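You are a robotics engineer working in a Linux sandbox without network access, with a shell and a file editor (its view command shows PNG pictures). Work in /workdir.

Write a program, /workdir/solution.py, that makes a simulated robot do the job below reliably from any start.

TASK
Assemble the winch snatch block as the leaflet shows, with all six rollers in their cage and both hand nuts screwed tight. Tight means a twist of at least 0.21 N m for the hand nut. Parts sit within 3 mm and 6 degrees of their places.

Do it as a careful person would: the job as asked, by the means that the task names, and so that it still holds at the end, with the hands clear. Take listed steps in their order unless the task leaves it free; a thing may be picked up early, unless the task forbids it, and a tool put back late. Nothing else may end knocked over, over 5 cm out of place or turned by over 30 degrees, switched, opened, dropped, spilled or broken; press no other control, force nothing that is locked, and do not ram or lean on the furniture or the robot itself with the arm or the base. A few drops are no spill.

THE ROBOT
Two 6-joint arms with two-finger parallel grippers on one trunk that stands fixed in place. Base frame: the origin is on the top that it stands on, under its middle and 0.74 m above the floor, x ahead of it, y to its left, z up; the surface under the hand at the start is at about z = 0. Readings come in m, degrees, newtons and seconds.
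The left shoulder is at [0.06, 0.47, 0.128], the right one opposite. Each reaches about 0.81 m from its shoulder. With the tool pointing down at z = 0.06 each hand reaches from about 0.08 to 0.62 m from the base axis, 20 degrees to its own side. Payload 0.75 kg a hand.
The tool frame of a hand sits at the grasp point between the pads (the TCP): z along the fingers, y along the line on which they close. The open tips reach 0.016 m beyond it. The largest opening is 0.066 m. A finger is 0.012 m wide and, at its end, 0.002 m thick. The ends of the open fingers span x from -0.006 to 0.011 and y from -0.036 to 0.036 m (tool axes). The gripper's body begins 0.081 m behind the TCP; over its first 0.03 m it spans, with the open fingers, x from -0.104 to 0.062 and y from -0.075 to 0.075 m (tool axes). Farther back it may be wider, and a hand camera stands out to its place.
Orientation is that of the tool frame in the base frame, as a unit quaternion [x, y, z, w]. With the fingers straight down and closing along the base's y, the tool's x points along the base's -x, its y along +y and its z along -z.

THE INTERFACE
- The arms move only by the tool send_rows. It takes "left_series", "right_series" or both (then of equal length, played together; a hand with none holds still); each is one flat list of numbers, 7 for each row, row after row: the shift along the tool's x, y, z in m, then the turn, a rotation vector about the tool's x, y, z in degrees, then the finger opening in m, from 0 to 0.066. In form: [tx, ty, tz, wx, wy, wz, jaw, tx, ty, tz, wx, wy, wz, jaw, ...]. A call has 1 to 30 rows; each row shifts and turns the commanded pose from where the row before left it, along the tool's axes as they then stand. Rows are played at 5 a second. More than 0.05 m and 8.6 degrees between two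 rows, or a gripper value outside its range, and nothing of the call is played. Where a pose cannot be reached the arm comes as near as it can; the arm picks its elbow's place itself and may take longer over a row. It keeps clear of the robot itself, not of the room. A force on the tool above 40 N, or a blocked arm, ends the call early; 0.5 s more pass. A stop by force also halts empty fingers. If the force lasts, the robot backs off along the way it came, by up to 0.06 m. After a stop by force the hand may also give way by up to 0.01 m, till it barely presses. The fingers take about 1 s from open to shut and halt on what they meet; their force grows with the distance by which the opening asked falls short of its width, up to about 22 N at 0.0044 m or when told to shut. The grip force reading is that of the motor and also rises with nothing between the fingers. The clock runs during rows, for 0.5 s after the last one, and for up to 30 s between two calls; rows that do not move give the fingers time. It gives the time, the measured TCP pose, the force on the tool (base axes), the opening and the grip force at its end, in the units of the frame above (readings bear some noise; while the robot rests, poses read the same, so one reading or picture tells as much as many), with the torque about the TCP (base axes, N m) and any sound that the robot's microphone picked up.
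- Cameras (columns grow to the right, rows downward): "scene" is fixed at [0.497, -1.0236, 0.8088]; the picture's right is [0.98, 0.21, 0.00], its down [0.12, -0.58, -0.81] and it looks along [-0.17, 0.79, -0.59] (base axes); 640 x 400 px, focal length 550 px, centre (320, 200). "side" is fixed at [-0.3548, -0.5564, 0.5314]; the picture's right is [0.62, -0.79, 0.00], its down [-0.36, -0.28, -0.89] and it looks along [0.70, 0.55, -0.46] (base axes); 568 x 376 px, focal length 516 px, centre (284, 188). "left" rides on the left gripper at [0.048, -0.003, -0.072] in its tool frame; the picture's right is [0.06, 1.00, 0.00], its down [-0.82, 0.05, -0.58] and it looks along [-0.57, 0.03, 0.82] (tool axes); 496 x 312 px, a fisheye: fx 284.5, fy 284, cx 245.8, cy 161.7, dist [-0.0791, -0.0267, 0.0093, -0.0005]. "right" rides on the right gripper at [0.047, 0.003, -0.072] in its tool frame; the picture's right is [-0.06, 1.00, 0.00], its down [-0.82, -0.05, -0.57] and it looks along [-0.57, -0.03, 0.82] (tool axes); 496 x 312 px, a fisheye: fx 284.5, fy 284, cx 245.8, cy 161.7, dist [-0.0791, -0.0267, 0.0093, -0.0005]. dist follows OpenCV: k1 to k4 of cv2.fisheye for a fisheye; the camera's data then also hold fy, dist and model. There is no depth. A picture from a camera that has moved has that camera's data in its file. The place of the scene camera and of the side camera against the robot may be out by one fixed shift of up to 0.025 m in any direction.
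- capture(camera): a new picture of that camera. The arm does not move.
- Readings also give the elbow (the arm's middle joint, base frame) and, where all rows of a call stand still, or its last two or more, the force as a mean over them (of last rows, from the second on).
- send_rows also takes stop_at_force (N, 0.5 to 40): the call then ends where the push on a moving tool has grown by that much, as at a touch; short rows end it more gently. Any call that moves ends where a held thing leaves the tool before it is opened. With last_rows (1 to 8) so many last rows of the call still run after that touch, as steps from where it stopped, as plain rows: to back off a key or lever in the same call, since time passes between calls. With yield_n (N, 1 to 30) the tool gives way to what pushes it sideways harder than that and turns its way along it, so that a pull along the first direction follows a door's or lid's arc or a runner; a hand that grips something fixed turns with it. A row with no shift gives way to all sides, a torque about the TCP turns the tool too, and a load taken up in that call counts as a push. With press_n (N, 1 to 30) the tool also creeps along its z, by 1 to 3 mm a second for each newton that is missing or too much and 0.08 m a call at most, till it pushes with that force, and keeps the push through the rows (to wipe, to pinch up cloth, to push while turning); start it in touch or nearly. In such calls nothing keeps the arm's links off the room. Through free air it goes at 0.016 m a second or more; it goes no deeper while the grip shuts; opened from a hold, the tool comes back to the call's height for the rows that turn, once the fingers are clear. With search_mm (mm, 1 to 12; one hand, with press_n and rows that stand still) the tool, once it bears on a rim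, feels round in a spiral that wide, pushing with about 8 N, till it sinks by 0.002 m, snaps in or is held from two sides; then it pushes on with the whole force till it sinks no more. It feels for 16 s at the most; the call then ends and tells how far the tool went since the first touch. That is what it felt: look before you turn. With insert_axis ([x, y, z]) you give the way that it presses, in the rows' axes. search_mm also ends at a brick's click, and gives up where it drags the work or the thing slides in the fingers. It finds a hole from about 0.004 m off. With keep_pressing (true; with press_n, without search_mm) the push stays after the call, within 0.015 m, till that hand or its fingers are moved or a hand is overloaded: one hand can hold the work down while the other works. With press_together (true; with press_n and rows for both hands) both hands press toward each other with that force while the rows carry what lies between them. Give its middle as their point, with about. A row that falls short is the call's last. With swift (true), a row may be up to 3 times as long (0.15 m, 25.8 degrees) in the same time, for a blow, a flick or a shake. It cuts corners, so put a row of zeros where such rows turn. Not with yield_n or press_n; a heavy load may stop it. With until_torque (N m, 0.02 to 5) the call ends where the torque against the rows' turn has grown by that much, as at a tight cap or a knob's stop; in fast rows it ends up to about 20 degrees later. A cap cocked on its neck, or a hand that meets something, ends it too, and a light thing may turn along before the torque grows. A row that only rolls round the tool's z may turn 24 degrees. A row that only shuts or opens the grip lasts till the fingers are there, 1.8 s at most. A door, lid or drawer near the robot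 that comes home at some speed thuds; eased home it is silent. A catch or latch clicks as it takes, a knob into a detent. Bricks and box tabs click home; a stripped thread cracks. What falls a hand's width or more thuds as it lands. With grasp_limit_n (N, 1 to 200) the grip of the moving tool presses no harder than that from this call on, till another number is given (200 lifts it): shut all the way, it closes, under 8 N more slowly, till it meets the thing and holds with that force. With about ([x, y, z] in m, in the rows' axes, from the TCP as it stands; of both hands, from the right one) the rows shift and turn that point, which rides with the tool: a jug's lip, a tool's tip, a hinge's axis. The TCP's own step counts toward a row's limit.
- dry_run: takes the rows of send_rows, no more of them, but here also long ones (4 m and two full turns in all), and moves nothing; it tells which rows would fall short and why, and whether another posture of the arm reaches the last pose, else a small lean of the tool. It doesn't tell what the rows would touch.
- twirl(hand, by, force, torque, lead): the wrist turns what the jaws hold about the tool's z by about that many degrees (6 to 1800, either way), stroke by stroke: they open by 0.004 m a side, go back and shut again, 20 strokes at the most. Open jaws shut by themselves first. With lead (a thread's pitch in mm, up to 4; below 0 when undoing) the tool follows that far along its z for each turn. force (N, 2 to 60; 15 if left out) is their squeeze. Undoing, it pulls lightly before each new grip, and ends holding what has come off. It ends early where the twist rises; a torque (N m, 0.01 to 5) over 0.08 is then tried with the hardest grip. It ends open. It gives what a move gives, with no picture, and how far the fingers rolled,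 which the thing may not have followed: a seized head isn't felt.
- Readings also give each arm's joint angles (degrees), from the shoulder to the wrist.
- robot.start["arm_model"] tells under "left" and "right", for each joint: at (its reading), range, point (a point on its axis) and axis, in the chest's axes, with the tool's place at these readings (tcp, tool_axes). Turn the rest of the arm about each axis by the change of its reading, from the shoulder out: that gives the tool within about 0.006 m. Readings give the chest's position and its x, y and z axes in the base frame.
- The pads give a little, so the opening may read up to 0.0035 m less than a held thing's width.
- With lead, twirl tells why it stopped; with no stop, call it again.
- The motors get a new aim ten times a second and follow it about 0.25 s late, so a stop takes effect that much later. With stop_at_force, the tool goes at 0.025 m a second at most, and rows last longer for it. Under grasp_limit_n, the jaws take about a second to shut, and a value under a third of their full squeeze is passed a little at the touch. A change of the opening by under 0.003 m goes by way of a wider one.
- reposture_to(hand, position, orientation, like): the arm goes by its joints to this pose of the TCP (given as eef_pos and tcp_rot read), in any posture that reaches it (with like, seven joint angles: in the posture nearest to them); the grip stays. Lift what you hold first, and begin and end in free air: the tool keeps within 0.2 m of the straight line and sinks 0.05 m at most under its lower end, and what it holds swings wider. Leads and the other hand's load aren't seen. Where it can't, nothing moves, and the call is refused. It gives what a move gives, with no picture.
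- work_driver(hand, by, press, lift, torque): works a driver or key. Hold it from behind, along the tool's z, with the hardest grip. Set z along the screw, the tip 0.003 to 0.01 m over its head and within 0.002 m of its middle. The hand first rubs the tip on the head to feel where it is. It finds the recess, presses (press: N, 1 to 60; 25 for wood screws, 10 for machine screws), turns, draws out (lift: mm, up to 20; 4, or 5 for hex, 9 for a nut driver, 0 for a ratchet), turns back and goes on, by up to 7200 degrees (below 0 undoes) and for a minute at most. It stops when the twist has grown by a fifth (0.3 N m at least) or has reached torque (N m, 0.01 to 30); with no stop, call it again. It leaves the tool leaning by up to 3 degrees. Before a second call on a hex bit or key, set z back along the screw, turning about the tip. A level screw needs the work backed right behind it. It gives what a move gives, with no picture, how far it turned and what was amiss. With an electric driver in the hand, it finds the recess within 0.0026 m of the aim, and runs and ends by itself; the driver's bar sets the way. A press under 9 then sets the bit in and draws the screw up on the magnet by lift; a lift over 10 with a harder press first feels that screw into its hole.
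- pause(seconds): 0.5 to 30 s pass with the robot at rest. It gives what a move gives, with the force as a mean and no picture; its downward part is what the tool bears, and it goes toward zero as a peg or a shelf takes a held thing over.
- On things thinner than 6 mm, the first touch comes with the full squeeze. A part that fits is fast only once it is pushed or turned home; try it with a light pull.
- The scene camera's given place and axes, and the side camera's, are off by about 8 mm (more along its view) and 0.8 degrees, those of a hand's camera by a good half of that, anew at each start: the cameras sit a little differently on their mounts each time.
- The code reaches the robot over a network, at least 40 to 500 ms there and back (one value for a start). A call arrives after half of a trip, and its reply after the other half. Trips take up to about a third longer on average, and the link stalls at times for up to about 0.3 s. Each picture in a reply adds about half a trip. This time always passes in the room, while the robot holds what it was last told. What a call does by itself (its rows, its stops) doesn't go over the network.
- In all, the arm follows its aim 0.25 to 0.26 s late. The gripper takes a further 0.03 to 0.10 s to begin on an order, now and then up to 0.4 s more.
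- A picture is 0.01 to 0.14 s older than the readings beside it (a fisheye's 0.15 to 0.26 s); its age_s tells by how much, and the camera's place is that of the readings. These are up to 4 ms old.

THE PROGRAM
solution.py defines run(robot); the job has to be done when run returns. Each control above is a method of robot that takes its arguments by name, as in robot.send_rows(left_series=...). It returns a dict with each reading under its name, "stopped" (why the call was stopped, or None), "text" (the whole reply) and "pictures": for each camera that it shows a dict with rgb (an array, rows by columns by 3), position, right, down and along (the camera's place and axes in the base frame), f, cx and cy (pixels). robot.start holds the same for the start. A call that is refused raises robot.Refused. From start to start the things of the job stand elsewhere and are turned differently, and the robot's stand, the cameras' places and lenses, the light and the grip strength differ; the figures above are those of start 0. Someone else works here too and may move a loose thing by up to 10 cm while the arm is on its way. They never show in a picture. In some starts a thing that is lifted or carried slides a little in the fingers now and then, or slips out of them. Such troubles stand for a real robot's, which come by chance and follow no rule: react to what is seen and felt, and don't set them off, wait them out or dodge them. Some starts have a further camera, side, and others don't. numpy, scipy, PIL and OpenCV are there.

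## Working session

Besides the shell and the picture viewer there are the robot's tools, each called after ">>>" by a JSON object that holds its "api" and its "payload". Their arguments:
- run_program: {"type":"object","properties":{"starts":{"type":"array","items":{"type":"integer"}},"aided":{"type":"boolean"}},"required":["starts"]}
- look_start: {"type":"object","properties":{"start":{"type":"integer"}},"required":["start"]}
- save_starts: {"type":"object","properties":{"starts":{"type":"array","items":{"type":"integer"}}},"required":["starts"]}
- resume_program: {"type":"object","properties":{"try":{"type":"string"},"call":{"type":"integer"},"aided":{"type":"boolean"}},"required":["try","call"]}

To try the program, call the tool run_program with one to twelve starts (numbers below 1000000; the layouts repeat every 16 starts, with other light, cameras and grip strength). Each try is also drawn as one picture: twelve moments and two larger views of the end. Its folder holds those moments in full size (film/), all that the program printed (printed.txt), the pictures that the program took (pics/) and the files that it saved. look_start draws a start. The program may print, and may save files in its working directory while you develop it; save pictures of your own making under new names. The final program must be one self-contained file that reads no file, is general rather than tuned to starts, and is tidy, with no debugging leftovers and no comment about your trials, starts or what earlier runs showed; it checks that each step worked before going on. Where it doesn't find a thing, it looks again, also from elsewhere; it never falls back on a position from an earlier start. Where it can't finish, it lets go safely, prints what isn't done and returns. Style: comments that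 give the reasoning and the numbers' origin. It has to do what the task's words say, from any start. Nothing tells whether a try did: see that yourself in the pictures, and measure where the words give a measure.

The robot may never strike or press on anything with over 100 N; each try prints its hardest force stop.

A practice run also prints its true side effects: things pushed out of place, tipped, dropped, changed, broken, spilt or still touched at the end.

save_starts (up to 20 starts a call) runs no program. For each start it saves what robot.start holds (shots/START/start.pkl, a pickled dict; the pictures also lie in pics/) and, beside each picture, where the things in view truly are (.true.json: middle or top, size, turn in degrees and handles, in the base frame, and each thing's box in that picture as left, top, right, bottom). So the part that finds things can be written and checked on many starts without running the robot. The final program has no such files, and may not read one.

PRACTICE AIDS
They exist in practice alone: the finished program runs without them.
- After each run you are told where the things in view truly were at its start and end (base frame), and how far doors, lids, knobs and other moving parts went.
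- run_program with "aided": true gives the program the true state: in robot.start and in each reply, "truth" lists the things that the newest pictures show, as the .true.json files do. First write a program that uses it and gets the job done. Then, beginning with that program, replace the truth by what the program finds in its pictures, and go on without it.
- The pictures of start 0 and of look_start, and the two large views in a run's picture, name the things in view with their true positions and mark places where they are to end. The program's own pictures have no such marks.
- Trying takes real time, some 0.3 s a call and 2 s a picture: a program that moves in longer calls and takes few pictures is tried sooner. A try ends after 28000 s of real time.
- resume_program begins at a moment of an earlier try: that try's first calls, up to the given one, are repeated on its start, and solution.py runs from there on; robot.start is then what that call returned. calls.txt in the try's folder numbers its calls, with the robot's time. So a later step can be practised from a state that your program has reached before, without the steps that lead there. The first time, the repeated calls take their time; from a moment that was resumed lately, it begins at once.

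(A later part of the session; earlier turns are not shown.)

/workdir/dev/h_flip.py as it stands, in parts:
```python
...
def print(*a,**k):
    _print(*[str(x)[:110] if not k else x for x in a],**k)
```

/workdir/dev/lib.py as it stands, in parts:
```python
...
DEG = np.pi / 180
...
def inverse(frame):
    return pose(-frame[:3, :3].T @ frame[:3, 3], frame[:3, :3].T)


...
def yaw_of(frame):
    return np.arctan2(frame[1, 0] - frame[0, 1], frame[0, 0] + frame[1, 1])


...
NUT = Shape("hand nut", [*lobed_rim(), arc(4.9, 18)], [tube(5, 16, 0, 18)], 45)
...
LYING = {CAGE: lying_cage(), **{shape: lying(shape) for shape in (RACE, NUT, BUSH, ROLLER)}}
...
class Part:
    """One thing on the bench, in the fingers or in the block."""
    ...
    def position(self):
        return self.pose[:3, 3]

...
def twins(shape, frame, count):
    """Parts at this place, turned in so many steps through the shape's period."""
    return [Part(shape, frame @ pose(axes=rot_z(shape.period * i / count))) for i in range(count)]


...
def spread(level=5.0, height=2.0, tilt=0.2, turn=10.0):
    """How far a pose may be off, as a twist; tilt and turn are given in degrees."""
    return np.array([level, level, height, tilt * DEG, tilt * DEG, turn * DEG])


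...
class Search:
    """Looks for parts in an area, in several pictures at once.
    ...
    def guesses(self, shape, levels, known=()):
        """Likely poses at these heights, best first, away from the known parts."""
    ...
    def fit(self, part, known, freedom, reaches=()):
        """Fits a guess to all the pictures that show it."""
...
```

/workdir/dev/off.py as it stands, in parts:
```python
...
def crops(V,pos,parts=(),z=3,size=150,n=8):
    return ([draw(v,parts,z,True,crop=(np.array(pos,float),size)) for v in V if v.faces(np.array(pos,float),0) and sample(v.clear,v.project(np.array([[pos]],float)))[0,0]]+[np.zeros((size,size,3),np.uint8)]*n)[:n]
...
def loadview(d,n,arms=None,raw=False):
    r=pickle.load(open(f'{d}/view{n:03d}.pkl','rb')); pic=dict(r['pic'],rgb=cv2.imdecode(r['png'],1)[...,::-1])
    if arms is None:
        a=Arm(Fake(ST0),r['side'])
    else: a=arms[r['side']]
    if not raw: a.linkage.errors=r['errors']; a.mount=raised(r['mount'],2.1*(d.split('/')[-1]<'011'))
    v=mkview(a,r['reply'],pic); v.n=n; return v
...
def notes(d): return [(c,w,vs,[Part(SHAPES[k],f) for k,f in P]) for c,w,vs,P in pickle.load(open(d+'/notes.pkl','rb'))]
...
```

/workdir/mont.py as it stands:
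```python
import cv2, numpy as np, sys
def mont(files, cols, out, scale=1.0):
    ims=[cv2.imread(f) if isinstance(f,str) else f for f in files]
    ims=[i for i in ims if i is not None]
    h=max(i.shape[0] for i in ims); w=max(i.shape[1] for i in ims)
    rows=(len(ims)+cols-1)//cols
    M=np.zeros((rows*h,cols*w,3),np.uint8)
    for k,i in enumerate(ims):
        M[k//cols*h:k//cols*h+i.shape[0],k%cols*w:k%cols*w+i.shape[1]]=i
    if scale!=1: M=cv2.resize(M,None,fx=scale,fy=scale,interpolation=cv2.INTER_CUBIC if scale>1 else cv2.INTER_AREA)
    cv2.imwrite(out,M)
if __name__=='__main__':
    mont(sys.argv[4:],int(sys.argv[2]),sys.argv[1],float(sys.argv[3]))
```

```bash
cd /workdir && cat dev/src/80_build.py
```

```text
# ------------------------------------------------------------------------- the assembly

class Step(NamedTuple):
    """One part's way into the block; all heights count from the lower cheek's underside."""
    shape: Shape
    seat: tuple           # where it comes to rest
    gate: float           # the height at which the fit becomes close
    tips: float = 0       # the fingertips stay above this; the part falls the rest of the way
    guides: tuple = ()    # the parts, loose themselves, that it has to be centred on


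class Seated(Part):
    """A part in the block."""

    def __init__(self, step, frame):
        super().__init__(step.shape, frame)
        self.step = step


EASY_REACH = 530    # from a shoulder; an upright hand can rise to 150 mm there
STUD_TOP = 63
THREAD_START = 52   # a nut slides freely over a stud's tip down to here
NUT_HOME = 43       # and bears on the upper cheek here,
PITCH = 1.5         # six turns later
# A quick turn into the stop would prise the fingers off and shove the block, so the last
# 70 degrees are left to slow steps.
FREE_RUN = (THREAD_START - NUT_HOME) / PITCH * 2 * np.pi - 70 * DEG
# The wrist's friction makes up 0.05 N m of a reading, so this is about 0.32 N m on the nut:
# half as much again as is asked for. From 0.45 N m on, the nut prises the fingers apart.
TIGHT = 0.37
# The leaflet's order. The cheek's plate is 8 mm thick, a washer 4 and the race 22; the studs'
# shanks, which fit the bores closely, end at 41 mm.
STEPS = [
    Step(WASHER, (0, 0, 8), 41, 13),
    Step(SHEAVE, (0, 0, 12), 17),
    Step(RACE, (0, 0, 12), 41),
    Step(CAGE, (0, 0, 12), 34, 34, (RACE, SHEAVE)),
    *(Step(ROLLER, tuple(polar(22.4, pocket, 14)), 34, 35, (RACE, SHEAVE, CAGE))
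      for pocket in PRONGS - 30 * DEG),
    Step(WASHER, (0, 0, 34), 41, 34),
    Step(BUSH, (*STUD_2, 8), 41),
    Step(EYE, (*STUD_2, 8), 38, 22, (BUSH,)),
    Step(UPPER_CHEEK, (0, 0, 38), 43),
    *(Step(NUT, (*stud, THREAD_START), STUD_TOP) for stud in STUDS),
]
# How far a seated part can lie off its seat, if more than 0.25 mm; rollers go with the cage.
PLAY = {SHEAVE: 3, CAGE: 0.6, ROLLER: np.inf, EYE: 1.2}
# Where to aim in one attempt after another, in the hand's axes. The camera looks aslant
# along x, which makes that the less certain direction.
RETRY_AIMS = [(0, 0), (0, 0), (-0.9, 0), (0.9, 0), (0, -0.9), (0, 0.9), (-1.7, 0), (1.7, 0)]


class Assembler(Handler):
    """Builds the block."""

    def __init__(self, robot):
        super().__init__(robot)
        self.screwed = collections.Counter()   # how far each nut has been turned

    # ---- keeping track of the block

    def draw_near(self):
        """Slides the lower cheek in if a stud is too far out for an upright hand to work over it.

        At 1.1 kg the cheek is beyond an arm's payload, so it is not lifted.
        """
        cheek = self.block[0]
        for _ in range(3):
            studs = [cheek.pose @ pose((*stud, 0)) for stud in STUDS]
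            reaches = [self.nearest_arm(stud).polar(stud)[0] for stud in studs]
            far, options = int(np.argmax(reaches)), []
            if reaches[far] < EASY_REACH + 15:
                return
            for arm, roll in itertools.product(self.arms, (-90 * DEG, 90 * DEG)):
                radius, bearing = arm.polar(studs[far])[:2]
                hand = arm.from_polar(radius, bearing, 24, roll)
                pull = polar(EASY_REACH - radius, bearing)
                # The cheek swivels in the grip, such that the other stud stays about in line.
                along = studs[1][:3, 3] - studs[0][:3, 3] + (pull if far else -pull)
                drawn = (pose(studs[far][:3, 3] + pull, rot_z(np.arctan2(along[1], along[0])))
                         @ pose((-STUDS[far][0], 0, 0)))
                room = clearance(apply(drawn, LOWER_CHEEK.edges[:, :3]), self.others(cheek), 30)
                cost = (length(pull) - room) / 5 + 50 * (not arm.linkage.reaches(hand))
                options.append((cost + self.whim(), arm, hand, pull))
            _, arm, hand, pull = min(options, key=first)
            note("draw", cheek, [], arm.side, pull, reaches)
            arm.jaw = 40
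            self.travel(arm, raised(hand, 65))
            arm.approach(raised(hand, 42))
            cheek.support = 0   # from here on its place is unknown
            self.close_on(arm, cheek, hand, 16)
            # The arm gives by some 8 mm before the cheek slides.
            arm.follow(arm.way([pose(pull * (1 + 8 / length(pull))) @ arm.plan], 4))
            arm.fingers(40)
            self.free_hands()
            self.find_block()

    def study_cheek(self):
        """Looks at the lower cheek from close by, so that the calibration is best there."""
        self.draw_near()
        cheek, views = self.block[0], []
        arm = self.nearest_arm(cheek.pose)
        radius, bearing = arm.polar(cheek.pose @ pose((30, 0, 0)))[:2]
        for roll, height in ((-120, 85), (-40, 110), (40, 85), (120, 110)):
            hand = arm.from_polar(min(radius, 530), bearing, height, roll * DEG)
            if rating(arm, hand, (OPEN,), ()) < np.inf and self.allowed(arm, hand):
                self.travel(arm, hand)
                views.append(arm.look())
                self.track_block(views[-1])
        self.scenes.append((views, [cheek]))
        calibrate_finely(self.arms, self.scenes)
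        note("cheek", cheek, views)

    def seat(self, step):
        """Where the step's part belongs, as the block stands now."""
        frame = self.block[0].pose
        guides = [part for part in self.block if part.shape in step.guides]
        if step.shape is ROLLER:
            frame = pose(frame[:3, 3], rot_z(yaw_of(guides[-1].pose)))
        stud = apply(frame, (*(STUD_2 if step.shape is EYE else MAIN_STUD), 0))
        shift = np.mean([part.position - stud for part in guides] or [np.zeros(3)], axis=0)
        return pose(shift * (1, 1, 0)) @ frame @ pose(step.seat)

    def in_block(self, part):
        """A part's pose in the lower cheek's frame."""
        return inverse(self.block[0].pose) @ part.pose

    def off_centre(self, part):
        return length(self.in_block(part)[:2, 3])

    def adrift(self, part):
        """Until the cage is in, nothing keeps the sheave from sliding 13 mm, up to the race."""
        return part.shape is SHEAVE and not any(other.shape is CAGE for other in self.block)

    def fit_seated(self, part, view, others):
        """Fits a seated part to a picture, no farther off its seat than its fit allows."""
        if self.adrift(part):
            return locate([part], view, others, (13, 13, 0), spread(2, 0.05, 0.02))
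        freedom = spread(0.7, 1, 1, 5) if part.shape is EYE else spread(0.3, 0.01, 0.01, 5)
        refine(part, [view], freedom, others, (3, 1.5))
        local = self.in_block(part)
        aside = local[:2, 3] - part.step.seat[:2]
        local[:2, 3] -= aside * max(0, 1 - PLAY.get(part.shape, 0.25) / (length(aside) + 1e-9))
        part.pose = self.block[0].pose @ local
        return part.support

    def track_block(self, view, guides=(), newcomer=None):
        """Updates the block's pose, as every touch may shift it, and those of the guides."""
        others = self.block + [newcomer] * bool(newcomer)
        for sheave in filter(self.adrift, self.block):
            self.fit_seated(sheave, view, others)
            note("adrift", None, [], sheave.support, pz(self.in_block(sheave)))
        joined = [part for part in self.block if not self.adrift(part)]
        support = locate(joined, view, others, (4, 4, 0), spread(2, 0.05, 0.02, 2))
        note("block", others, [view])
        if support < FAINT:
            raise Setback("the block is not where it was")
        for part in joined:
            if part.shape in guides:
                self.fit_seated(part, view, others)
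                note("guide", None, [], part.shape.name, part.support, pz(self.in_block(part)))

    def find_block(self):
        """Seeks the block as a whole, first round its last place and then all over the bench."""
        seats = [(LOWER_CHEEK, (0, 0, 0))] + [part.step[:2] for part in self.block[1:]]
        edges = [shape.edges + (*seat, 0, 0, 0, 0) for shape, seat in seats]
        tubes = [row + (x, y, 0, 0, z, z) for shape, (x, y, z) in seats for row in shape.tubes]
        whole = Shape("block", edges, tubes, 360, (0,))
        for search in (lambda: self.look_round(self.block[0].pose), lambda: Search(self.survey())):
            for found in search().find([whole], 1, self.loose, 0.3):
                note("refound", None, [], found.support, pz(found.pose))
                if found.support > 0.3:
                    carry(self.block, found.pose)
                    self.block[0].support = found.support
                    for sheave in filter(self.adrift, self.block):
                        sheave.pose = self.seat(sheave.step)
                    return
        raise Setback("the block is not to be seen")

    # ---- putting a part in

    def check_load(self, arm, view, knocked):
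        """Measures how the part lies in the fingers; a knock may have tilted or raised it."""
        part = arm.load
        part.pose = view.hand @ arm.held
        slid = copy.copy(part)
        refine(part, [view], spread(1, 2, 3, 3) if knocked else spread(1, 0.3, 0.3, 3),
               self.block, (6, 3, 2))
        locate([slid], view, self.block, (3, 3, 12), spread(3, 4, 4, 5))
        note("held", part, [view], arm.opening, slid.support, twist_between(arm.held, inverse(view.hand) @ slid.pose) / (1, 1, 1, DEG, DEG, DEG))
        # Only a shift across the picture is to be believed; a slide of 5 mm makes some 7 pixels.
        here, there = (view.outline(part.shape.edges, fit.pose)[1] for fit in (part, slid))
        far = length(there - here).mean() > 6.5
        if arm.opening < 3 or part.support < max(FAINT, 0.7 * slid.support * far):
            raise Setback(f"the {part.shape.name} has slipped")
        arm.held = inverse(view.hand) @ part.pose

    def clear_seat(self, step, part):
        """Moves aside what stands where the part will go; the eye juts out over the bench."""
        placed = Part(step.shape, self.seat(step))
        for other in self.loose:
            if other is not part and any(placed.covers(apply(other.pose, (x, y, 0)), radius + 3)
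                                         for x, y, _, radius, *_ in other.shape.tubes):
                self.relocate(other, self.nearest_arm(placed.pose), [placed])

    def centre_sheave(self):
        """Puts the sheave in anew if it is farther off than the cage's play and chamfer allow.

        That is 2.8 mm at best; after setbacks the limit narrows to what pictures can tell.
        """
        for _ in range(3):
            for sheave in filter(self.adrift, list(self.block)):
                if self.off_centre(sheave) < max(2.8 - 0.5 * self.setbacks, 1.8):
                    return
                self.block.remove(sheave)
                self.loose.append(sheave)
            self.install(STEPS[1])

    def install(self, step):
        """Fetches the step's part, lowers it into its seat and checks that it is there."""
        # A part that was lost over the block may have dropped into its very seat.
        if self.setbacks and self.missing(step.shape):
            part, heights = self.inspect(self.nearest_arm(self.seat(step)), step)
            if heights[0] > max(0.4, 0.8 * heights.max()):
                self.block.append(part)
                return
        if step.shape in (RACE, CAGE):
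            self.centre_sheave()
        part = self.take(step.shape)
        self.clear_seat(step, part)
        # A leaning hand reaches farther, but aims too poorly for a bore that fits a stud closely.
        leans = np.array([0, -12, 12] if step.shape in (ROLLER, EYE) else [0]) * DEG
        arm = self.fetch(part, raised(self.seat(step), 10), leans)
        hold = inverse(arm.held)
        # The part is let go at this height; where it can, it is pressed 1 mm onto its seat.
        end = max(step.seat[2] - 1, step.tips + 5 * np.sin(tilt_of(hold)) - hold[2, 3])
        place = raised(self.seat(step), end - step.seat[2])
        best = self.best_allowed(arm, self.placings(arm, part, hold, place))
        if not best:
            raise Setback(f"there is no room to put the {part.shape.name} in")
        arm.held = inverse(best[1]) @ place

        def hand_at(height):
            return raised(self.seat(step), height - step.seat[2]) @ inverse(arm.held)

        def sight(knocked=False):
            view = arm.look()
            self.check_load(arm, view, knocked)
            self.track_block(view, step.guides, part)
            if any(self.off_centre(sheave) > 4.5 for sheave in filter(self.adrift, self.block)):
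                raise Setback("the sheave has slid aside")

        self.travel(arm, hand_at(STUD_TOP + 30))
        arm.approach(hand_at(STUD_TOP + 9))
        if step.gate < STUD_TOP:
            sight()
            arm.lower(hand_at(step.gate + 10), pace=8)
        # The arm is too soft sideways to slide a part that bears on an edge, so it lifts it and
        # tries again after a new picture. Each knock may tilt the part in the fingers.
        gripped, through = arm.held, min(end + 5.5, (max(end, step.seat[2]) + step.gate) / 2)
        for attempt, aside in enumerate(RETRY_AIMS):
            sight(knocked=attempt > 0)
            if tilt_of(inverse(gripped) @ arm.held) > 9 * DEG:
                break
            if arm.lower(hand_at(step.gate - 5) @ pose((*aside, 0)), pace=3) < 2:
                arm.lower(hand_at(end) @ pose((*aside, 0)), steering=0.15)
            note("SHORT", None, [], part.shape.name, attempt, (arm.hand @ arm.held)[2, 3] - self.block[0].position[2], end)
            if arm.miss(hand_at(through))[2] > 0:
                self.release(arm, GRIPS[step.shape][0] + 5)
                self.block.append(self.confirm(arm, step, part))
                self.loose.remove(part)
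                return
            arm.rise(10)
        raise Setback(f"the {part.shape.name} does not go in")

    def inspect(self, arm, step):
        """Looks at a seat, from more sides while in doubt.

        Gives the part as it would sit there, and the support for its being 0, 3, 6... mm higher.
        """
        middle = pose((40 if step.shape in (EYE, UPPER_CHEEK) else 0, 0, 0))
        radius, bearing = arm.polar(self.seat(step) @ middle)[:2]
        heights, rows = np.arange(0, step.gate - step.seat[2] + 4, 3), []
        part, roll, arm.jaw = Seated(step, self.seat(step)), arm.polar(arm.plan)[3], OPEN
        for turn in np.array([0, 50, 100, -50, -100]) * DEG:
            hand = arm.from_polar(radius, bearing, 85, roll + turn)
            if abs(roll + turn) > FULL_ROLL or not self.route(arm, hand)[1]:
                continue
            self.travel(arm, hand)
            view, part.pose = arm.look(), self.seat(step)
            self.track_block(view, step.guides, part)
            guesses = [Seated(step, self.seat(step) @ pose(axes=rot_z(yaw * DEG)))
                       for yaw in ((0, -4, 4) if step.shape in (EYE, CAGE) else (0,))]
            part = max(guesses, key=lambda guess: self.fit_seated(guess, view, self.block))
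            # Edges that the part would hide speak against it, if they show.
            covered, bare = (np.concatenate([edge_equations(view, other, bodies, 1.5, 0)[1]
                                             for other in self.block])
                             for bodies in (self.block + [part], self.block))
            showing = (bare.sum() - covered.sum()) / (len(bare) - len(covered) + 20)
            higher = [refine(Part(step.shape, raised(part.pose, z)), [view],
                             spread(0.05, 0.5, 0.5, 5), self.block, (3, 1.5)) for z in heights[1:]]
            rows.append([part.support - max(0, showing - 0.3), *higher])
            supports = np.mean(rows, axis=0)
            note("SEATED", [part] + self.block, [view], pz(self.in_block(part)), showing, 100 * supports)
            if supports[0] > max(0.42, 0.8 * supports.max()):
                break
        return part, np.mean(rows or [0 * heights], axis=0)

    def confirm(self, arm, step, part):
        """Checks that a part which was let go has reached its seat; gives it as it sits there."""
        seated, heights = self.inspect(arm, step)
        if heights.max() < FAINT:
            raise Setback(f"the {part.shape.name} is not to be seen in its seat")
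        if heights[0] > max(SEEN, 0.8 * heights.max()):
            return seated
        # Pictures from above tell heights poorly, so the fingertips feel for it, and push it home.
        width, holds = GRIPS[step.shape]
        hands = [seated.pose @ raised(hold, step.shape.height - hold[2, 3]) for hold in holds]
        options = [(rating(other, raised(hand, 4), (width - 5.5,), self.others(part)), hand, other)
                   for other in self.arms for hand in hands]
        _, hand, arm = min(options, key=first)
        arm.jaw = width - 5.5
        self.travel(arm, raised(hand, 75 - step.seat[2]))
        left = arm.lower(raised(hand, -1), pace=3, free=60 - step.gate) - 1
        note("PRESSED", None, [], left)
        arm.rise(TRAVEL - arm.hand[2, 3])
        if left > 3.5:   # it is taken out again from where it has stuck
            part.pose, part.evidence, self.handled = raised(seated.pose, left), 1.0, None
            raise Setback(f"the {part.shape.name} has stuck above its seat")
        return seated

    # ---- turning a part that is in

    def sight_seated(self, arm, part, freedom):
        view = arm.look()
        self.track_block(view)
        if refine(part, [view], freedom, self.block, (6, 3, 1.5)) < FAINT:
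            raise Setback(f"the {part.shape.name} is not to be seen in the block")
        note("turning", part, [view], pz(self.in_block(part)))

    def align_eye(self):
        """Centres the eye's shank between the pins, which leave it some 5 degrees either way."""
        eye = self.block[-1]
        arm = self.nearest_arm(eye.pose)
        width, holds = turning_grip(8, 44, (0, 180, -30, 30, 150, 210))
        for _ in range(4):
            askew = yaw_of(self.in_block(eye))
            if abs(askew) < 2.5 * DEG:
                return
            hands = [pose(eye.position, rot_z(yaw_of(eye.pose))) @ hold for hold in holds]
            costs = [rating(arm, hand, (width, width + 12), self.others(eye)) + i // 2 + self.whim()
                     for i, hand in enumerate(hands)]
            best = self.best_allowed(arm, zip(costs, hands))
            if not best:
                break
            arm.jaw = width + 12
            self.travel(arm, raised(best[1], 60))
            arm.approach(raised(best[1], 20))
            self.close_on(arm, eye, best[1], width)
            arm.roll(-askew)
            arm.fingers(width + 12)
            arm.rise(60)
            eye.pose = eye.pose @ pose(axes=rot_z(-askew / 2))
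            self.sight_seated(arm, eye, spread(0.7, 0.5, 1, 5))
        raise Setback("the eye stays askew")

    def strokes(self, arm, nut):
        """The longest run of grips round a nut that there is room for, in clockwise order."""
        width, holds = GRIPS[NUT]
        hands = sorted((raised(nut.pose @ hold, 2) for hold in holds),
                       key=lambda hand: -arm.polar(hand)[3])

        def has_room(hand):
            return (abs(arm.linkage.readings_at(hand)[5]) < FULL_ROLL - 5 * DEG
                    and clearance(apply(hand, hand_points(width + 14)), ()) > 3)

        runs = [list(run) for fits, run in itertools.groupby(hands, has_room) if fits]
        return max(runs, key=len, default=[])

    def tighten(self, index):
        """Screws a nut of the block down stroke by stroke, with a look at it before each."""
        nut, width = self.block[index], GRIPS[NUT][0]
        arm = self.nearest_arm(nut.pose)
        for stroke in range(60):
            hands = self.strokes(arm, nut)
            if len(hands) < 2:
                raise Setback("there is no room to turn the hand nut")
            arm.jaw = width + 14
            if stroke:
                arm.roll(arm.polar(hands[0])[3] - arm.polar(arm.plan)[3])
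            else:
                self.travel(arm, raised(hands[0], 35))
                arm.approach(raised(hands[0], 18))
            hold = inverse(nut.pose) @ hands[0]
            self.sight_seated(arm, nut, spread(0.1, 1, 0.02, 10))
            self.close_on(arm, nut, nut.pose @ hold, width)
            start = arm.q[5]
            sweep = min((len(hands) - 1) * NUT.period, FULL_ROLL - start)
            quick = np.clip(FREE_RUN - self.screwed[nut], 0, sweep)
            try:
                if quick:
                    arm.roll(-quick, until_torque=0.3)
                tight = self.feel_home(arm, sweep - quick)
            except Setback:
                self.screwed[nut] = FREE_RUN   # it has met resistance early; go slowly from now on
                raise
            finally:
                angle = arm.q[5] - start
                nut.pose = nut.pose @ pose((0, 0, -PITCH * angle / (2 * np.pi)), rot_z(-angle))
                self.screwed[nut] += angle
            arm.fingers(width + 14)
            arm.rise(18)
            if tight:
                self.sight_seated(arm, nut, spread(0.1, 1, 0.02, 10))
                if self.in_block(nut)[2, 3] > NUT_HOME + 3:
                    raise Setback("the hand nut binds above the upper cheek")
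                return
        raise Setback("the hand nut does not run down")

    def feel_home(self, arm, sweep):
        """Turns the gripped nut on in small steps; tells whether it became tight in this sweep.

        Once the nut bears, the twist grows by 0.012 N m a degree. If a weak grip begins to give
        way before the full twist, 0.3 N m as read still leaves the nut over what is asked for.
        """
        twist, narrowest, step = 0.0, arm.opening, 2 * DEG
        while sweep > 0:
            arm.roll(-step)
            sweep, narrowest = sweep - step, min(narrowest, arm.opening)
            # A single reading is noisy by 0.03 N m, so two in a row have to agree.
            held, twist = min(twist, arm.twist), arm.twist
            step = np.clip(min((TIGHT - twist) / 0.025 * DEG, sweep), 1.5 * DEG, 10 * DEG)
            note("twist", None, [], arm.q[5] / DEG, twist, arm.opening)
            if held > (0.3 if arm.opening > narrowest + 0.6 else TIGHT):
                return True
            if arm.opening > narrowest + 1.2:
                break
        return False

    # ---- the whole job

    def take(self, shape):
        """A loose part of this shape; if none is known, the bench is surveyed afresh."""
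        if not any(part.shape.upright is shape for part in self.loose):
            self.restock(Search(self.survey(self.dice.uniform(-12, 12))))
        parts = [part for part in self.loose if part.shape.upright is shape]
        if not parts:
            raise Setback(f"no {shape.name} is to be seen")

        def urgency(part):
            """A part that has fallen onto another, or right beside it, may be in the way."""
            crowding = any(other.covers(part.position, shape.radius)
                           for other in self.loose + self.block if other is not part)
            return part.evidence + crowding + self.whim() / 5

        return max(parts, key=urgency)

    def free_hands(self):
        """Lifts both hands clear, and stands on the bench what they still carry."""
        for arm in self.arms:
            if arm.load:
                arm.load.pose = arm.hand @ arm.held
                arm.fingers(0)
                if arm.opening < 3:
                    arm.load = None
            if not arm.load and not arm.jaw:
                arm.fingers(arm.opening + 8)
            if arm.hand[2, 3] < TRAVEL - 10:
                arm.rise(TRAVEL - arm.hand[2, 3])
            if arm.load:
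                self.set_down(arm, self.nearest_arm(self.block[0].pose))
            arm.jaw = OPEN

    def recover(self):
        """After a setback, looks afresh for whatever may have moved."""
        self.free_hands()
        if self.block and self.block[0].support < FAINT:
            self.find_block()
        if self.handled in self.loose:
            self.loose.remove(self.handled)
            self.restock(self.look_round(self.handled.pose))

    def persist(self, task):
        """Does a task, with up to seven more attempts after setbacks."""
        for self.setbacks in itertools.count():
            try:
                if self.setbacks:
                    self.recover()
                return task()
            except Setback as setback:
                note("SETBACK", None, [], setback)
                if self.setbacks == 7:
                    raise
                print(f"Trying again, as {setback}.")

    def tasks(self):
        """The job's tasks, each with the words for it."""
        yield "find the parts", self.take_stock
        yield "measure the lower cheek", self.study_cheek
        for step in STEPS:
            yield f"put in the {step.shape.name}", functools.partial(self.install, step)
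            if step.shape is EYE:
                yield "centre the eye", self.align_eye
            if step.shape is NUT:
                yield "tighten the hand nut", functools.partial(self.tighten, -1)
        # The second nut draws the upper cheek down, which may ease the first.
        yield "check the first nut", functools.partial(self.tighten, -2)

    def withdraw(self):
        self.handled = None
        self.free_hands()
        for arm in self.arms:
            self.park(arm)


def run(robot):
    assembler = Assembler(robot)
    tasks = list(assembler.tasks())
    try:
        while tasks:
            assembler.persist(tasks[0][1])
            tasks.pop(0)
        print("The snatch block is assembled, and both hand nuts are tight.")
    except Setback as setback:
        print(f"Stopped, as {setback}. Not done: {', '.join(map(first, tasks))}.")
    try:
        assembler.persist(assembler.withdraw)
    except Setback as setback:
        print(f"The hands could not be withdrawn, as {setback}.")
```

```bash
cd /workdir && cat /tmp/c10.py; cat dev/refind.py; cat dev/h_flip.py; cat dev/src/00_head.py
```

```text
from off import *
for r in(61,71,90):
    d=f'/workdir/runs/031_start{r}'; N=notes(d)
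    for a,b in zip(N,N[1:]):
        if a[1]=='SPOILT' and a[3][0].shape is LYING[NUT]:
            t=a[3][0]; V=[loadview(d,n) for n in b[2]]; S=Search(V,(t.position[:2]-80,(160,160))); t0=time.time()
            p=S.find([NUT,LYING[NUT],INVERTED[NUT]],1,[],2)[0]; e=inverse(t.pose)@p.pose
            q=[S.fit(x,[],spread(3,2)) for x in twins(t.shape,t.pose,2)]
            print(r,p.shape.name,round(p.evidence,2),e[:3,3],round(yaw_of(e)/DEG),'| from truth',np.array([x.evidence for x in q]),np.array([x.support for x in q]),round(time.time()-t0))
# refind.py RUNPREFIX [start...] : repeats the search after each DROP offline
from off import *
import re,os
def bench_at(d,call):
    S=[pickle.load(open(f,'rb')) for f in glob.glob(d+'/state_*.pkl')]; s=max((x for x in S if x['calls']<=call),key=lambda x:x['calls'])
    b=Assembler(Fake(pickle.load(open(d+'/start.pkl','rb'))))
    for k in('trays','loose','block'): setattr(b,k,[Part(SHAPES[n],f) for n,f,*_ in s[k]])
    return b
def cases(prefix):
    for d in sorted(glob.glob(f'/workdir/runs/{prefix}*')):
        N=notes(d)
        for i,n in enumerate(N):
            if n[1]=='DROP':
                f=next((m for m in N[i:] if m[1]=='found'),None)
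                if not f: continue
                b=bench_at(d,n[0]); sh=f[3][0].shape.upright
                st=max(pickle.load(open(x,'rb'))['calls'] for x in glob.glob(d+'/state_*.pkl') if pickle.load(open(x,'rb'))['calls']<=n[0])
                p0=next(m for m in N if m[1]=='pick' and m[0]>=st)[3][0]
                b.loose.remove(min((p for p in b.loose if p.shape.upright is sh),key=lambda p:apart(p.pose,p0.pose)))
                V=[loadview(d,k) for k in f[2]]; c=np.mean([v.hand[:2,3] for v in V],0)
                T=[t for t in vtruth(d,f[2][-1]) if t.shape is sh and not any(p.shape.upright is sh and apart(p.pose,t.pose)<5 for p in b.loose+b.block)]
                yield d,f[2][-1],b,sh,Search(V,(c-160,(320,320))),T
def txt(p,T): return f"{'ly'*(p.shape is not p.shape.upright)}{'' if T and apart(p.pose,T[0].pose)<14 else 'F'+str(p.position[:2].round().astype(int))} z{p.position[2]:.1f} t{tilt_of(p.pose)/DEG:.0f} e{p.evidence:.2f}"
if __name__=='__main__':
  for d,n,b,sh,S,T in cases(sys.argv[1]):
    K=b.loose+b.block; t0=time.time(); o=''
    for s in [sh]+([LYING[sh]] if sh in LYING else []):
        F=S.find(s,1,K,2); P=sorted(S.perched(s,K),key=lambda p:-p.evidence)
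        o+=' | '+' / '.join(txt(x[0],T) if x else '-' for x in (F,P))
    print(d[-2:],n,sh.name,T[0].position.round() if T else '',o,f'{time.time()-t0:.0f}s')
# practice only: puts a part on its side or upside down, forgets it, and lets the program right it
AT=[None]; LAST=[None]; _pk=Handler.pick
def _pick(self,part,grip): LAST[0]=part; _pk(self,part,grip)
Handler.pick=_pick
def _spoil(self,sh,n):
    part=self.take(sh)
    if part.shape is sh and self.nearest_arm(part.pose).polar(part.pose)[0]>480: self.relocate(part,self.nearest_arm(part.pose))
    for new in (LYING[sh],INVERTED[sh])[:n]:
        if part.shape is new or part.shape is INVERTED[sh]: continue
        kinds={sh:GRIPS[INVERTED[sh]]} if part.shape is sh else GRIPS
        for _ in range(3):
            G=[g for g in self.grips(part,self.arms,STEEPEST,kinds) if part.shape is sh or g.hold[0,2]<0]
            g=self.first_allowed(part,G)
            if g: break
            g=self.first_allowed(part,self.grips(part,self.arms,FERRY_LEANS,GRIPS)); self.pick(part,g); self.set_down(g.arm,g.arm)
        self.pick(part,g); old=part.shape
        g.arm.held=min((g.arm.held@t@old.tipped@inverse(new.tipped) for t in turns(old.period)),key=tilt_of); part.shape=new
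        self.set_down(g.arm,g.arm)
    AT[0]=part.pose; note('SPOILT',part,[])
    self.loose.remove(part); self.restock(self.look_round(part.pose))
def _right(self,sh):
    if self.missing(sh): self.restock(self.look_round(AT[0]))
    self.take(sh)
    part=min((p for p in self.loose if p.shape.upright is sh),key=lambda p:apart(p.pose,LAST[0].pose))
    arm=self.fetch(part,raised(self.block[0].pose,60),(0,)); self.set_down(arm,arm); note('RIGHTED',part,[])
_tasks=Assembler.tasks
Assembler.tasks=lambda self:[t for t in _tasks(self)][:2]+[t for sh,n in((NUT,2),(NUT,1),(NUT,1)) for t in(('spoil',functools.partial(_spoil,self,sh,n)),('right',functools.partial(_right,self,sh)))]
_print=print
def print(*a,**k):
    _print(*[str(x)[:110] if not k else x for x in a],**k)
"""Assembles the winch snatch block in the order of its leaflet.

The hand cameras survey the bench. Those pictures calibrate the arms, whose readings are
some millimetres and degrees off, and show where the parts lie. Each part is then sighted
from close by, picked up, measured in the fingers, lowered into its seat by feel, and looked
at there. The hand nuts are run down in strokes of the wrist until the twist is high enough.

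Lengths are in mm and angles in radians; metres and degrees appear only at the robot's
interface. A pose is a 4 x 4 matrix in the base frame. The "hand" frame has its origin
between the fingertips, z up along the fingers, y along their closing line and x towards
the side that the hand's camera looks at, so an upright hand is a plain turn about z.
"""
import collections
import copy
import functools
import itertools
import time
from typing import NamedTuple

import cv2
import numpy as np
from scipy.spatial.transform import Rotation

DEG = np.pi / 180


class Setback(Exception):
    """A step did not work out; it may be tried again after a fresh look."""
```

```bash
cd /workdir && cat dev/build.sh dev/off.py dev/final.py; cat dev/src/40_fit.py | head -110; time ./py /tmp/c10.py
```

```text
#!/bin/bash
# usage: build.sh [harness.py]  -> /workdir/solution.py ; dev/lib.py is the same without harness
cd /workdir/dev
python3 - "$@" <<'P'
import glob,sys
src='\n\n\n'.join(open(f).read().strip('\n') for f in sorted(glob.glob('src/*.py')))+'\n'
open('lib.py','w').write(src)
for h in sys.argv[1:]: src+='\n\n'+open(h).read()
compile(src,'solution.py','exec')
open('../solution.py','w').write(src)
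P
# offline helpers built on lib
import sys,pickle,glob,json,time; sys.path.insert(0,'/workdir/dev'); sys.path.insert(0,'/workdir')
import lib
from lib import *
from mont import mont
np.set_printoptions(precision=2,suppress=True,linewidth=200)
class Fake:
    def __init__(s,start): s.start=start
def mkview(arm,reply,pic):
    arm._take(reply); v=View(arm,pic); v.rgb=pic['rgb']; return v
def survey(d):
    st,log=pickle.load(open(d+'/survey.pkl','rb')); arms={s:Arm(Fake(st),s) for s in ('left','right')}
    return st,arms,[mkview(arms[s],r,p) for s,r,p in log]
NAMES={'lower cheek':(LOWER_CHEEK,39),'upper cheek':(UPPER_CHEEK,30),'thrust washer':(WASHER,0),'rope sheave':(SHEAVE,0),'inner race':(RACE,0),'roller cage':(CAGE,0),'steel roller':(ROLLER,0),'spacer bush':(BUSH,0),'anchor eye':(EYE,36),'hand nut':(NUT,0)}
def truth(s):
    seen={}
    for f in glob.glob(f'/workdir/shots/{s%16}/pics/*.true.json'):
        for t in json.load(open(f))['things']: seen[(t['name'],tuple(t['centre']))]=t
    return [Part(NAMES[t['name']][0],pose((t['centre'][0]*1000,t['centre'][1]*1000,t['foot_top_z'][0]*1000),rot_z(t['yaw']*DEG))@pose((-NAMES[t['name']][1],0,0))) for t in (seen[k] for k in sorted(seen)) if t['name'] in NAMES]
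def draw(v,parts=(),z=1,mask=False,pts=None,crop=None,col=(0,255,0)):
    im=cv2.resize(np.ascontiguousarray(v.rgb[:,:,::-1]),None,fx=z,fy=z,interpolation=cv2.INTER_CUBIC)
    if mask:
        c,_=cv2.findContours(cv2.resize(v.clear,None,fx=z,fy=z),cv2.RETR_LIST,cv2.CHAIN_APPROX_NONE); cv2.drawContours(im,c,-1,(255,0,255),1)
    P=[v.visible_outline(p,parts)[1] for p in parts]+([pts] if pts is not None else [])
    for px in P:
        for a,b in ((px+.5)*z-.5).round().astype(int):
            if 0<=a<496*z-1 and 0<=b<312*z-1: im[b:b+1+(z>2),a:a+1+(z>2)]=col
    if crop is not None:
        c=(v.project(crop[0])*z).astype(int); im=cv2.getRectSubPix(im,(crop[1],crop[1]),(float(c[0]),float(c[1])))
    return im
def show(P,T):
    for p in P:
        d=min((q for q in T if q.shape is p.shape),key=lambda q:apart(q.pose,p.pose),default=None)
        print(f'   {p.shape.name:12s}{p.support:.2f}',p.position.round(),(p.position-d.position).round(1) if d and apart(d.pose,p.pose)<12 else 'FALSE')
def crops(V,pos,parts=(),z=3,size=150,n=8):
    return ([draw(v,parts,z,True,crop=(np.array(pos,float),size)) for v in V if v.faces(np.array(pos,float),0) and sample(v.clear,v.project(np.array([[pos]],float)))[0,0]]+[np.zeros((size,size,3),np.uint8)]*n)[:n]
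def boot(d):
    st,arms,V=survey(d); A=list(arms.values())
    for a in A: fit_mount(a,[v for v in V if v.arm is a])
    calibrate_roughly(A,V); S=Search(V); P=[]
    for sh,n in ((LOWER_CHEEK,1),(UPPER_CHEEK,1),(WASHER,2)): P+=S.find(sh,n,P,6)
    calibrate_finely(A,[(V,P)]); return A,V,P
def mosaic(V,z,area=BENCH):
    area=np.array(area); T=np.zeros((*area[1,::-1],3)); W=np.zeros((*area[1,::-1],1))+1e-9
    for v in V:
        c=v.colours; v.colours=v.rgb[...,::-1].astype(np.int16)*LEVELS; w,im,ok=v.plan(area,z); v.colours=c
        T[w]+=im*ok[...,None]; W[w]+=ok[...,None]
    return (T/W).astype(np.uint8)
def dims(obs,label='',reach=2.5):
    """obs: list of (view, part, others). Fits per edge group an outward offset and a height offset."""
    sh=obs[0][1].shape; E=sh.edges; gap=length(np.diff(E[:,:3],axis=0)); 
    cut=np.r_[0,1+np.flatnonzero((gap>7.5)|(np.diff(E[:,2])!=0)|(np.diff(E[:,6])!=0)|((E[1:,3:6]*E[:-1,3:6]).sum(1)<.75)),len(E)]
    out=[]
    for a,b in zip(cut,cut[1:]):
        rows=[]
        for v,p,o in obs:
            sh.edges=E[a:b]; P,px,n=v.visible_outline(p,o); P0=v.outline(E[a:b],p.pose)[0]; sh.edges=E
            if not len(P): continue
            k=[length(P0-x).argmin() for x in P]; N=np.c_[seen_from_above(E[a:b])[1],np.zeros(b-a)][k]@p.pose[:3,:3].T
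            rows.append((np.c_[((v.project(P+.01*N)-px)*n).sum(1),((v.project(P+.01*p.pose[:3,2])-px)*n).sum(1)]*100,*v.find_edges(px,n,reach)))
        if not rows: continue
        J,m,c=map(np.concatenate,zip(*rows)); st=robust_step(J,m,c,.5,np.eye(2),np.zeros(2))
        out.append(f'[{E[a,0]:.0f},{E[a,1]:.0f},{E[a,2]:.0f}] dr{st[0]:+.2f} dz{st[1]:+.2f} s{(c*np.exp(-((m-J@st)/.9)**2)).mean():.2f}')
    print(sh.name,label,len(obs),'; '.join(out[:9]))
def loadview(d,n,arms=None,raw=False):
    r=pickle.load(open(f'{d}/view{n:03d}.pkl','rb')); pic=dict(r['pic'],rgb=cv2.imdecode(r['png'],1)[...,::-1])
    if arms is None:
        a=Arm(Fake(ST0),r['side'])
    else: a=arms[r['side']]
    if not raw: a.linkage.errors=r['errors']; a.mount=raised(r['mount'],2.1*(d.split('/')[-1]<'011'))
    v=mkview(a,r['reply'],pic); v.n=n; return v
ST0=pickle.load(open('/workdir/shots/0/start.pkl','rb'))
SHAPES={v.name:v for v in vars(lib).values() if isinstance(v,Shape)}
for v in LYING.values(): v.name='lying '+v.name; SHAPES[v.name]=v
for v in INVERTED.values(): v.name='inverted '+v.name; SHAPES[v.name]=v
def restock(d,cls=None):
    b=(cls or Bench)(Fake(pickle.load(open(d+'/start.pkl','rb')))); arms={a.side:a for a in b.arms}
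    V=[loadview(d,n,arms,True) for n in range(sum(map(len,SURVEY.values())))]; b.survey=lambda:V; b.take_stock(); return b,V
def stocked(d,n=21):
    d='/workdir/runs/'+d; s=pickle.load(open(d+'/state_stock.pkl','rb')); st=pickle.load(open(d+'/start.pkl','rb')); arms={}
    for ad,ld in s['arms']:
        a=Arm(Fake(st),ad['side']); a.mount=ad['mount']; a.linkage.errors=ld['errors']; arms[a.side]=a
    return [loadview(d,k,arms,True) for k in range(n)],[Part(SHAPES[k],f) for k,f,*_ in s['loose']]
def vtruth(d,n):
    T=pickle.load(open(f'{d}/truth{n:03d}.pkl','rb'))
    T=T if isinstance(T,list) else T.get('things') or [t for v in T.values() for t in (v['things'] if isinstance(v,dict) else v)]
    return [Part(NAMES[t['name']][0],pose((t['centre'][0]*1000,t['centre'][1]*1000,t['centre'][2]*1000-NAMES[t['name']][0].height/2),rot_z(t['yaw']*DEG))@pose((-NAMES[t['name']][1],0,0))) for t in T if t['name'] in NAMES]
def notes(d): return [(c,w,vs,[Part(SHAPES[k],f) for k,f in P]) for c,w,vs,P in pickle.load(open(d+'/notes.pkl','rb'))]
lib.note=lib.pz=lambda *a:None
def rawview(run,call,opening=66):
    import raw; f=raw.pics(run)[call]; pic=dict(json.load(open(f[:-3]+'json')),rgb=cv2.imread(f)[...,::-1]); side=f[:-4].split('_')[-1]
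    a=Arm(Fake(ST0),side); t=camera_pose(pic)@inverse(a.mount)@inverse(HAND)
    return mkview(a,{side+'_eef_pos':t[:3,3]/1000,side+'_tcp_rot':Rotation.from_matrix(t[:3,:3]).as_quat(),side+'_opening':opening/1000},pic)
"""Builds the tidy /workdir/solution.py: dev/src without the note() calls. Checks width and unused names."""
import ast, glob, re, sys, collections
src='\n\n\n'.join(open(f).read().strip('\n') for f in sorted(glob.glob('/workdir/dev/src/*.py')))+'\n'
def is_note(n):
    if isinstance(n,ast.Expr) and isinstance(n.value,ast.Call) and getattr(n.value.func,'id','')=='note': return True
    return isinstance(n,(ast.For,ast.If)) and not n.orelse and all(map(is_note,n.body))
drop=set()
for n in ast.walk(ast.parse(src)):
    if is_note(n): drop|=set(range(n.lineno,n.end_lineno+1))
out=''.join(l for i,l in enumerate(src.splitlines(True),1) if i not in drop)
tree=ast.parse(out)
assert not re.search(r'\b(note|pz|open)\(',out)
for i,l in enumerate(out.split('\n'),1):
    if len(l)>100 or l!=l.rstrip(): print('WIDE',i,len(l),l.strip()[:110])
words=collections.Counter()
for n in ast.walk(tree):
    if isinstance(n,ast.Name) and isinstance(n.ctx,ast.Load): words[n.id]+=1
    if isinstance(n,ast.Attribute) and isinstance(n.ctx,ast.Load): words[n.attr]+=1
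for n in ast.walk(tree):
    name=n.name if isinstance(n,(ast.FunctionDef,ast.ClassDef)) else n.attr if isinstance(n,ast.Attribute) and isinstance(n.ctx,ast.Store) else (n.asname or n.name) if isinstance(n,ast.alias) else n.id if isinstance(n,ast.Name) and isinstance(n.ctx,ast.Store) else None
    if name and not words[name] and name not in('run','__init__','_'): print('UNUSED',name)
    if isinstance(n,ast.FunctionDef):
        used={m.id for m in ast.walk(n) if isinstance(m,ast.Name) and isinstance(m.ctx,ast.Load)}
        for v in ({m.id for m in ast.walk(n) if isinstance(m,ast.Name) and isinstance(m.ctx,ast.Store)}|{a.arg for a in n.args.args})-used-{'_','self'}: print('UNUSED local',n.name,v)
open(sys.argv[1] if len(sys.argv)>1 else '/workdir/solution.py','w').write(out)
print(out.count('\n'),'lines')
# ------------------------------------------------------------- fitting parts to pictures

def spread(level=5.0, height=2.0, tilt=0.2, turn=10.0):
    """How far a pose may be off, as a twist; tilt and turn are given in degrees."""
    return np.array([level, level, height, tilt * DEG, tilt * DEG, turn * DEG])


def edge_equations(view, part, others, reach, pivot):
    """For each visible edge point: how far off it is found, how clearly, and how its
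    picture moves with a twist of the part about the pivot."""
    points, pixels, normals = view.visible_outline(part, others)
    if not len(points):
        return np.zeros(0), np.zeros(0), np.zeros((0, 6))
    shifted = view.project(points + 0.01 * np.eye(3)[:, None])
    by_shift = ((shifted - pixels) * normals).sum(axis=-1).T / 0.01
    return (*view.find_edges(pixels, normals, reach),
            np.c_[by_shift, np.cross(points - pivot, by_shift)])


def robust_step(slopes, misses, weights, scale, stiffness, pull):
    """Least squares that discounts misses beyond "scale", tied to "pull" by a prior."""
    step = np.zeros(len(pull))
    for widen in (3, 1.7, 1, 1):
        trust = weights / (1 + ((misses - slopes @ step) / (scale * widen)) ** 2)
        information = slopes.T @ (slopes * trust[:, None]) + stiffness
        step = np.linalg.solve(information, slopes.T @ (trust * misses) + stiffness @ pull)
    return step


def carry(parts, frame):
    """Gives the first part this pose, and takes the others along."""
    move = frame @ inverse(parts[0].pose)
    for part in parts[1:]:
        part.pose = move @ part.pose
    parts[0].pose = frame


def refine(part, views, freedom, others=(), reaches=(4, 2.5, 1.5), riders=()):
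    """Fits a part's pose to the edges in the pictures; gives the share of edges found.

    Riders are parts that move with it, and whose edges count too.
    """
    expected, bodies = part.pose, [part, *riders]
    for reach in reaches:
        misses, clarity, slopes = map(np.concatenate, zip(
            *(edge_equations(view, body, others, reach, part.position)
              for view in views for body in bodies)))
        step = robust_step(slopes, misses, clarity, reach / 4, np.diag(freedom ** -2),
                           twist_between(part.pose, expected))
        carry(bodies, nudged(part.pose, step))
    # An edge is found to within 0.8 pixels, and chamfers blur its place by 0.3 mm.
    leeway = np.hypot(0.8, 0.3 * length(slopes[:, :3]))
    found = clarity * np.exp(-((misses - slopes @ step) / leeway) ** 2)
    # A part of which little is in view cannot earn full support.
    part.support = found.sum() / max(len(found), min(0.4 * len(part.shape.edges), 50))
    part.evidence = found.sum() / (len(found) + len(part.shape.edges))
    return part.support


def edge_field(colours, grain, blur):
    """Each pixel's edge direction as a doubled-angle vector, of length 1 on a clear edge.

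    Doubling the angle makes light-on-dark and dark-on-light alike, as steel requires.
    """
    smooth = cv2.GaussianBlur(colours, (0, 0), blur)
    gx, gy = (cv2.Sobel(smooth, cv2.CV_32F, *d, scale=1 / 8) for d in ((1, 0), (0, 1)))
    xx, yy, xy = (cv2.transform(a * b, np.ones((1, 3))) for a, b in ((gx, gx), (gy, gy), (gx, gy)))
    return np.dstack([xx - yy, 2 * xy]) / (xx + yy + np.float32(2 * grain / blur) ** 2)[..., None]


def doubled(normals):
    return np.c_[normals[:, 0] ** 2 - normals[:, 1] ** 2, 2 * normals[:, 0] * normals[:, 1]]


def shift_scores(view, points, normals, shifts, blur, clear=1):
    """How well an outline matches the picture's edges after each of these shifts in space."""
    field = edge_field(view.colours.astype(np.float32) / LEVELS, view.grain, blur)
    found = sample(field * np.atleast_3d(np.float32(clear)), view.project(points + shifts[:, None]))
    return (found * doubled(normals)).sum(axis=(1, 2))


def lattice(extents, step):
    return np.array(list(itertools.product(
        *(step * np.arange(-(extent // step), extent // step + 1) for extent in extents))))


# -------------------------------------------------------------------------- calibration

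def fit_mount(arm, views):
    """Finds where the camera sits from the outline of the fingers in its own pictures."""
    def outlines():
        return [(v, *v.outline(finger_edges(v.opening), v.hand)) for v in views]

    def shift_fingers(shift):
        arm.mount = pose(-shift) @ arm.mount
        for view in views:
            view.place()

    for extent, step, blur in ((13, 1.6, 3.5), (2, 0.5, 1.5)):
        shifts = lattice([extent] * 3, step)
        shift_fingers(shifts[np.argmax(sum(
            shift_scores(view, points[::2], normals[::2], shifts @ view.hand[:3, :3].T, blur)
            for view, points, _, normals in outlines()[::2]))])
    for reach in (3, 2):
        equations = []
        for view, points, pixels, normals in outlines():
            shifted = view.project(points + 0.01 * view.hand[:3, :3].T[:, None])
            equations.append((((shifted - pixels) * normals).sum(axis=-1).T / 0.01,
                              *view.find_edges(pixels, normals, reach)))
        slopes, misses, clarity = map(np.concatenate, zip(*equations))
61 lying hand nut 0.51 [-0.18  0.47 -2.19] 1 | from truth [0.52 0.35] [0.48 0.27] 2
61 hand nut 0.53 [-96.2    0.75  -0.73] 67 | from truth [0.55 0.4 ] [0.52 0.33] 1
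71 lying hand nut 0.34 [-1.31  5.97  4.41] -1 | from truth [0.43 0.32] [0.35 0.22] 1
71 lying hand nut 0.29 [ 1.32 -6.2  11.  ] 0 | from truth [0.47 0.39] [0.42 0.31] 1
90 lying hand nut 0.34 [-0.18  5.17  3.96] -4 | from truth [0.48 0.34] [0.43 0.25] 1
90 hand nut 0.59 [-15.05  71.89  -0.71] -179 | from truth [0.5  0.44] [0.45 0.38] 1
real	0m8.138s
user	0m8.053s
sys	0m0.072s
```

```bash
cd /workdir && cat > /tmp/c11.py <<'E'
from off import *
ims=[]
for r in(61,71,90):
    d=f'/workdir/runs/031_start{r}'; N=notes(d)
    for a,b in zip(N,N[1:]):
        if a[1]=='SPOILT' and a[3][0].shape is LYING[NUT]:
            t=a[3][0]; V=[loadview(d,n) for n in b[2]]; S=Search(V,(t.position[:2]-45,(90,90)))
            q=S.fit(Part(t.shape,t.pose),[],spread(3,2))
            o=''
            for g in itertools.islice(S.guesses(t.shape,(0,4)),6):
                e=inverse(q.pose)@g.pose; o+=f' {e[:2,3].round()}{round(yaw_of(e)/DEG)}'
            print(r,o)
            for rs in((),(8,6),(12,8,8,6)):
              C=[S.fit(x,[],spread(3,h),rs) for g in itertools.islice(S.guesses(t.shape,(0,4)),6) for x in twins(t.shape,g.pose,2) for h in (2,)]
              p=max(C,key=lambda p:p.evidence); e=inverse(q.pose)@p.pose; print('   ',rs,round(p.evidence,2),e[:3,3],round(yaw_of(e)/DEG),'true',round(q.evidence,2))
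            ims+=crops(V,q.position+(0,0,15),[q],3,170,3)
cv2.imwrite('/workdir/v/a.png',np.vstack([np.hstack(ims[i:i+6]) for i in range(0,18,6)]))
E
./py /tmp/c11.py
```

```text
61  [-1. -1.]0 [2. 7.]179 [ 0. -9.]8 [-7.  5.]-88 [  2. -17.]17 [ 7. -5.]-164
    () 0.51 [-0.01 -0.05  0.29] 0 true 0.52
    (8, 6) 0.51 [-0.01 -0.01  0.25] 0 true 0.52
    (12, 8, 8, 6) 0.52 [0.   0.01 0.18] 0 true 0.52
61  [-1.  5.]-3 [ 3. -6.]-171 [-4. -3.]-12 [-1. 13.]-3 [ -2. -12.]-3 [ 6. 10.]168
    () 0.33 [-0.21  5.69  8.41] -2 true 0.55
    (8, 6) 0.54 [-0.01 -0.01  0.02] 0 true 0.55
    (12, 8, 8, 6) 0.55 [-0.02  0.    0.23] 0 true 0.55
71  [-1. -3.]4 [0. 5.]-5 [ 4. -9.]-173 [ 4. 14.]175 [  0. -17.]4 [ 8. -2.]-147
    () 0.34 [0.09 6.15 6.37] -3 true 0.43
    (8, 6) 0.43 [-0.01 -0.06  0.3 ] 0 true 0.43
    (12, 8, 8, 6) 0.43 [-0.   -0.01  0.21] 0 true 0.43
71  [3. 6.]173 [ 2. -6.]177 [-4.  2.]18 [ 2. 14.]-174 [  3. -14.]177 [ 42. -10.]-53
    () 0.28 [-3.65  1.93  4.78] 17 true 0.47
    (8, 6) 0.42 [-0.42 -0.05  0.28] 2 true 0.47
    (12, 8, 8, 6) 0.47 [ 0.02 -0.    0.31] 0 true 0.47
90  [0. 6.]-2 [ 4. -4.]177 [-4. -3.]-15 [  5. -13.]-170 [ 0. 15.]-7 [ -3. -14.]-7
    () 0.34 [0.18 5.34 6.72] -5 true 0.48
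    (8, 6) 0.48 [ 0.02 -0.02 -0.  ] 0 true 0.48
    (12, 8, 8, 6) 0.48 [ 0.02 -0.02 -0.02] 0 true 0.48
90  [-1.  0.]0 [ 3. -7.]-176 [0. 9.]-4 [-5. -8.]-12 [ -1. -15.]0 [ 2. 18.]-12
    () 0.48 [-0.16 -0.02  0.23] 0 true 0.5
    (8, 6) 0.49 [-0.12 -0.01  0.19] 0 true 0.5
    (12, 8, 8, 6) 0.49 [-0.11 -0.02  0.2 ] 0 true 0.5
```

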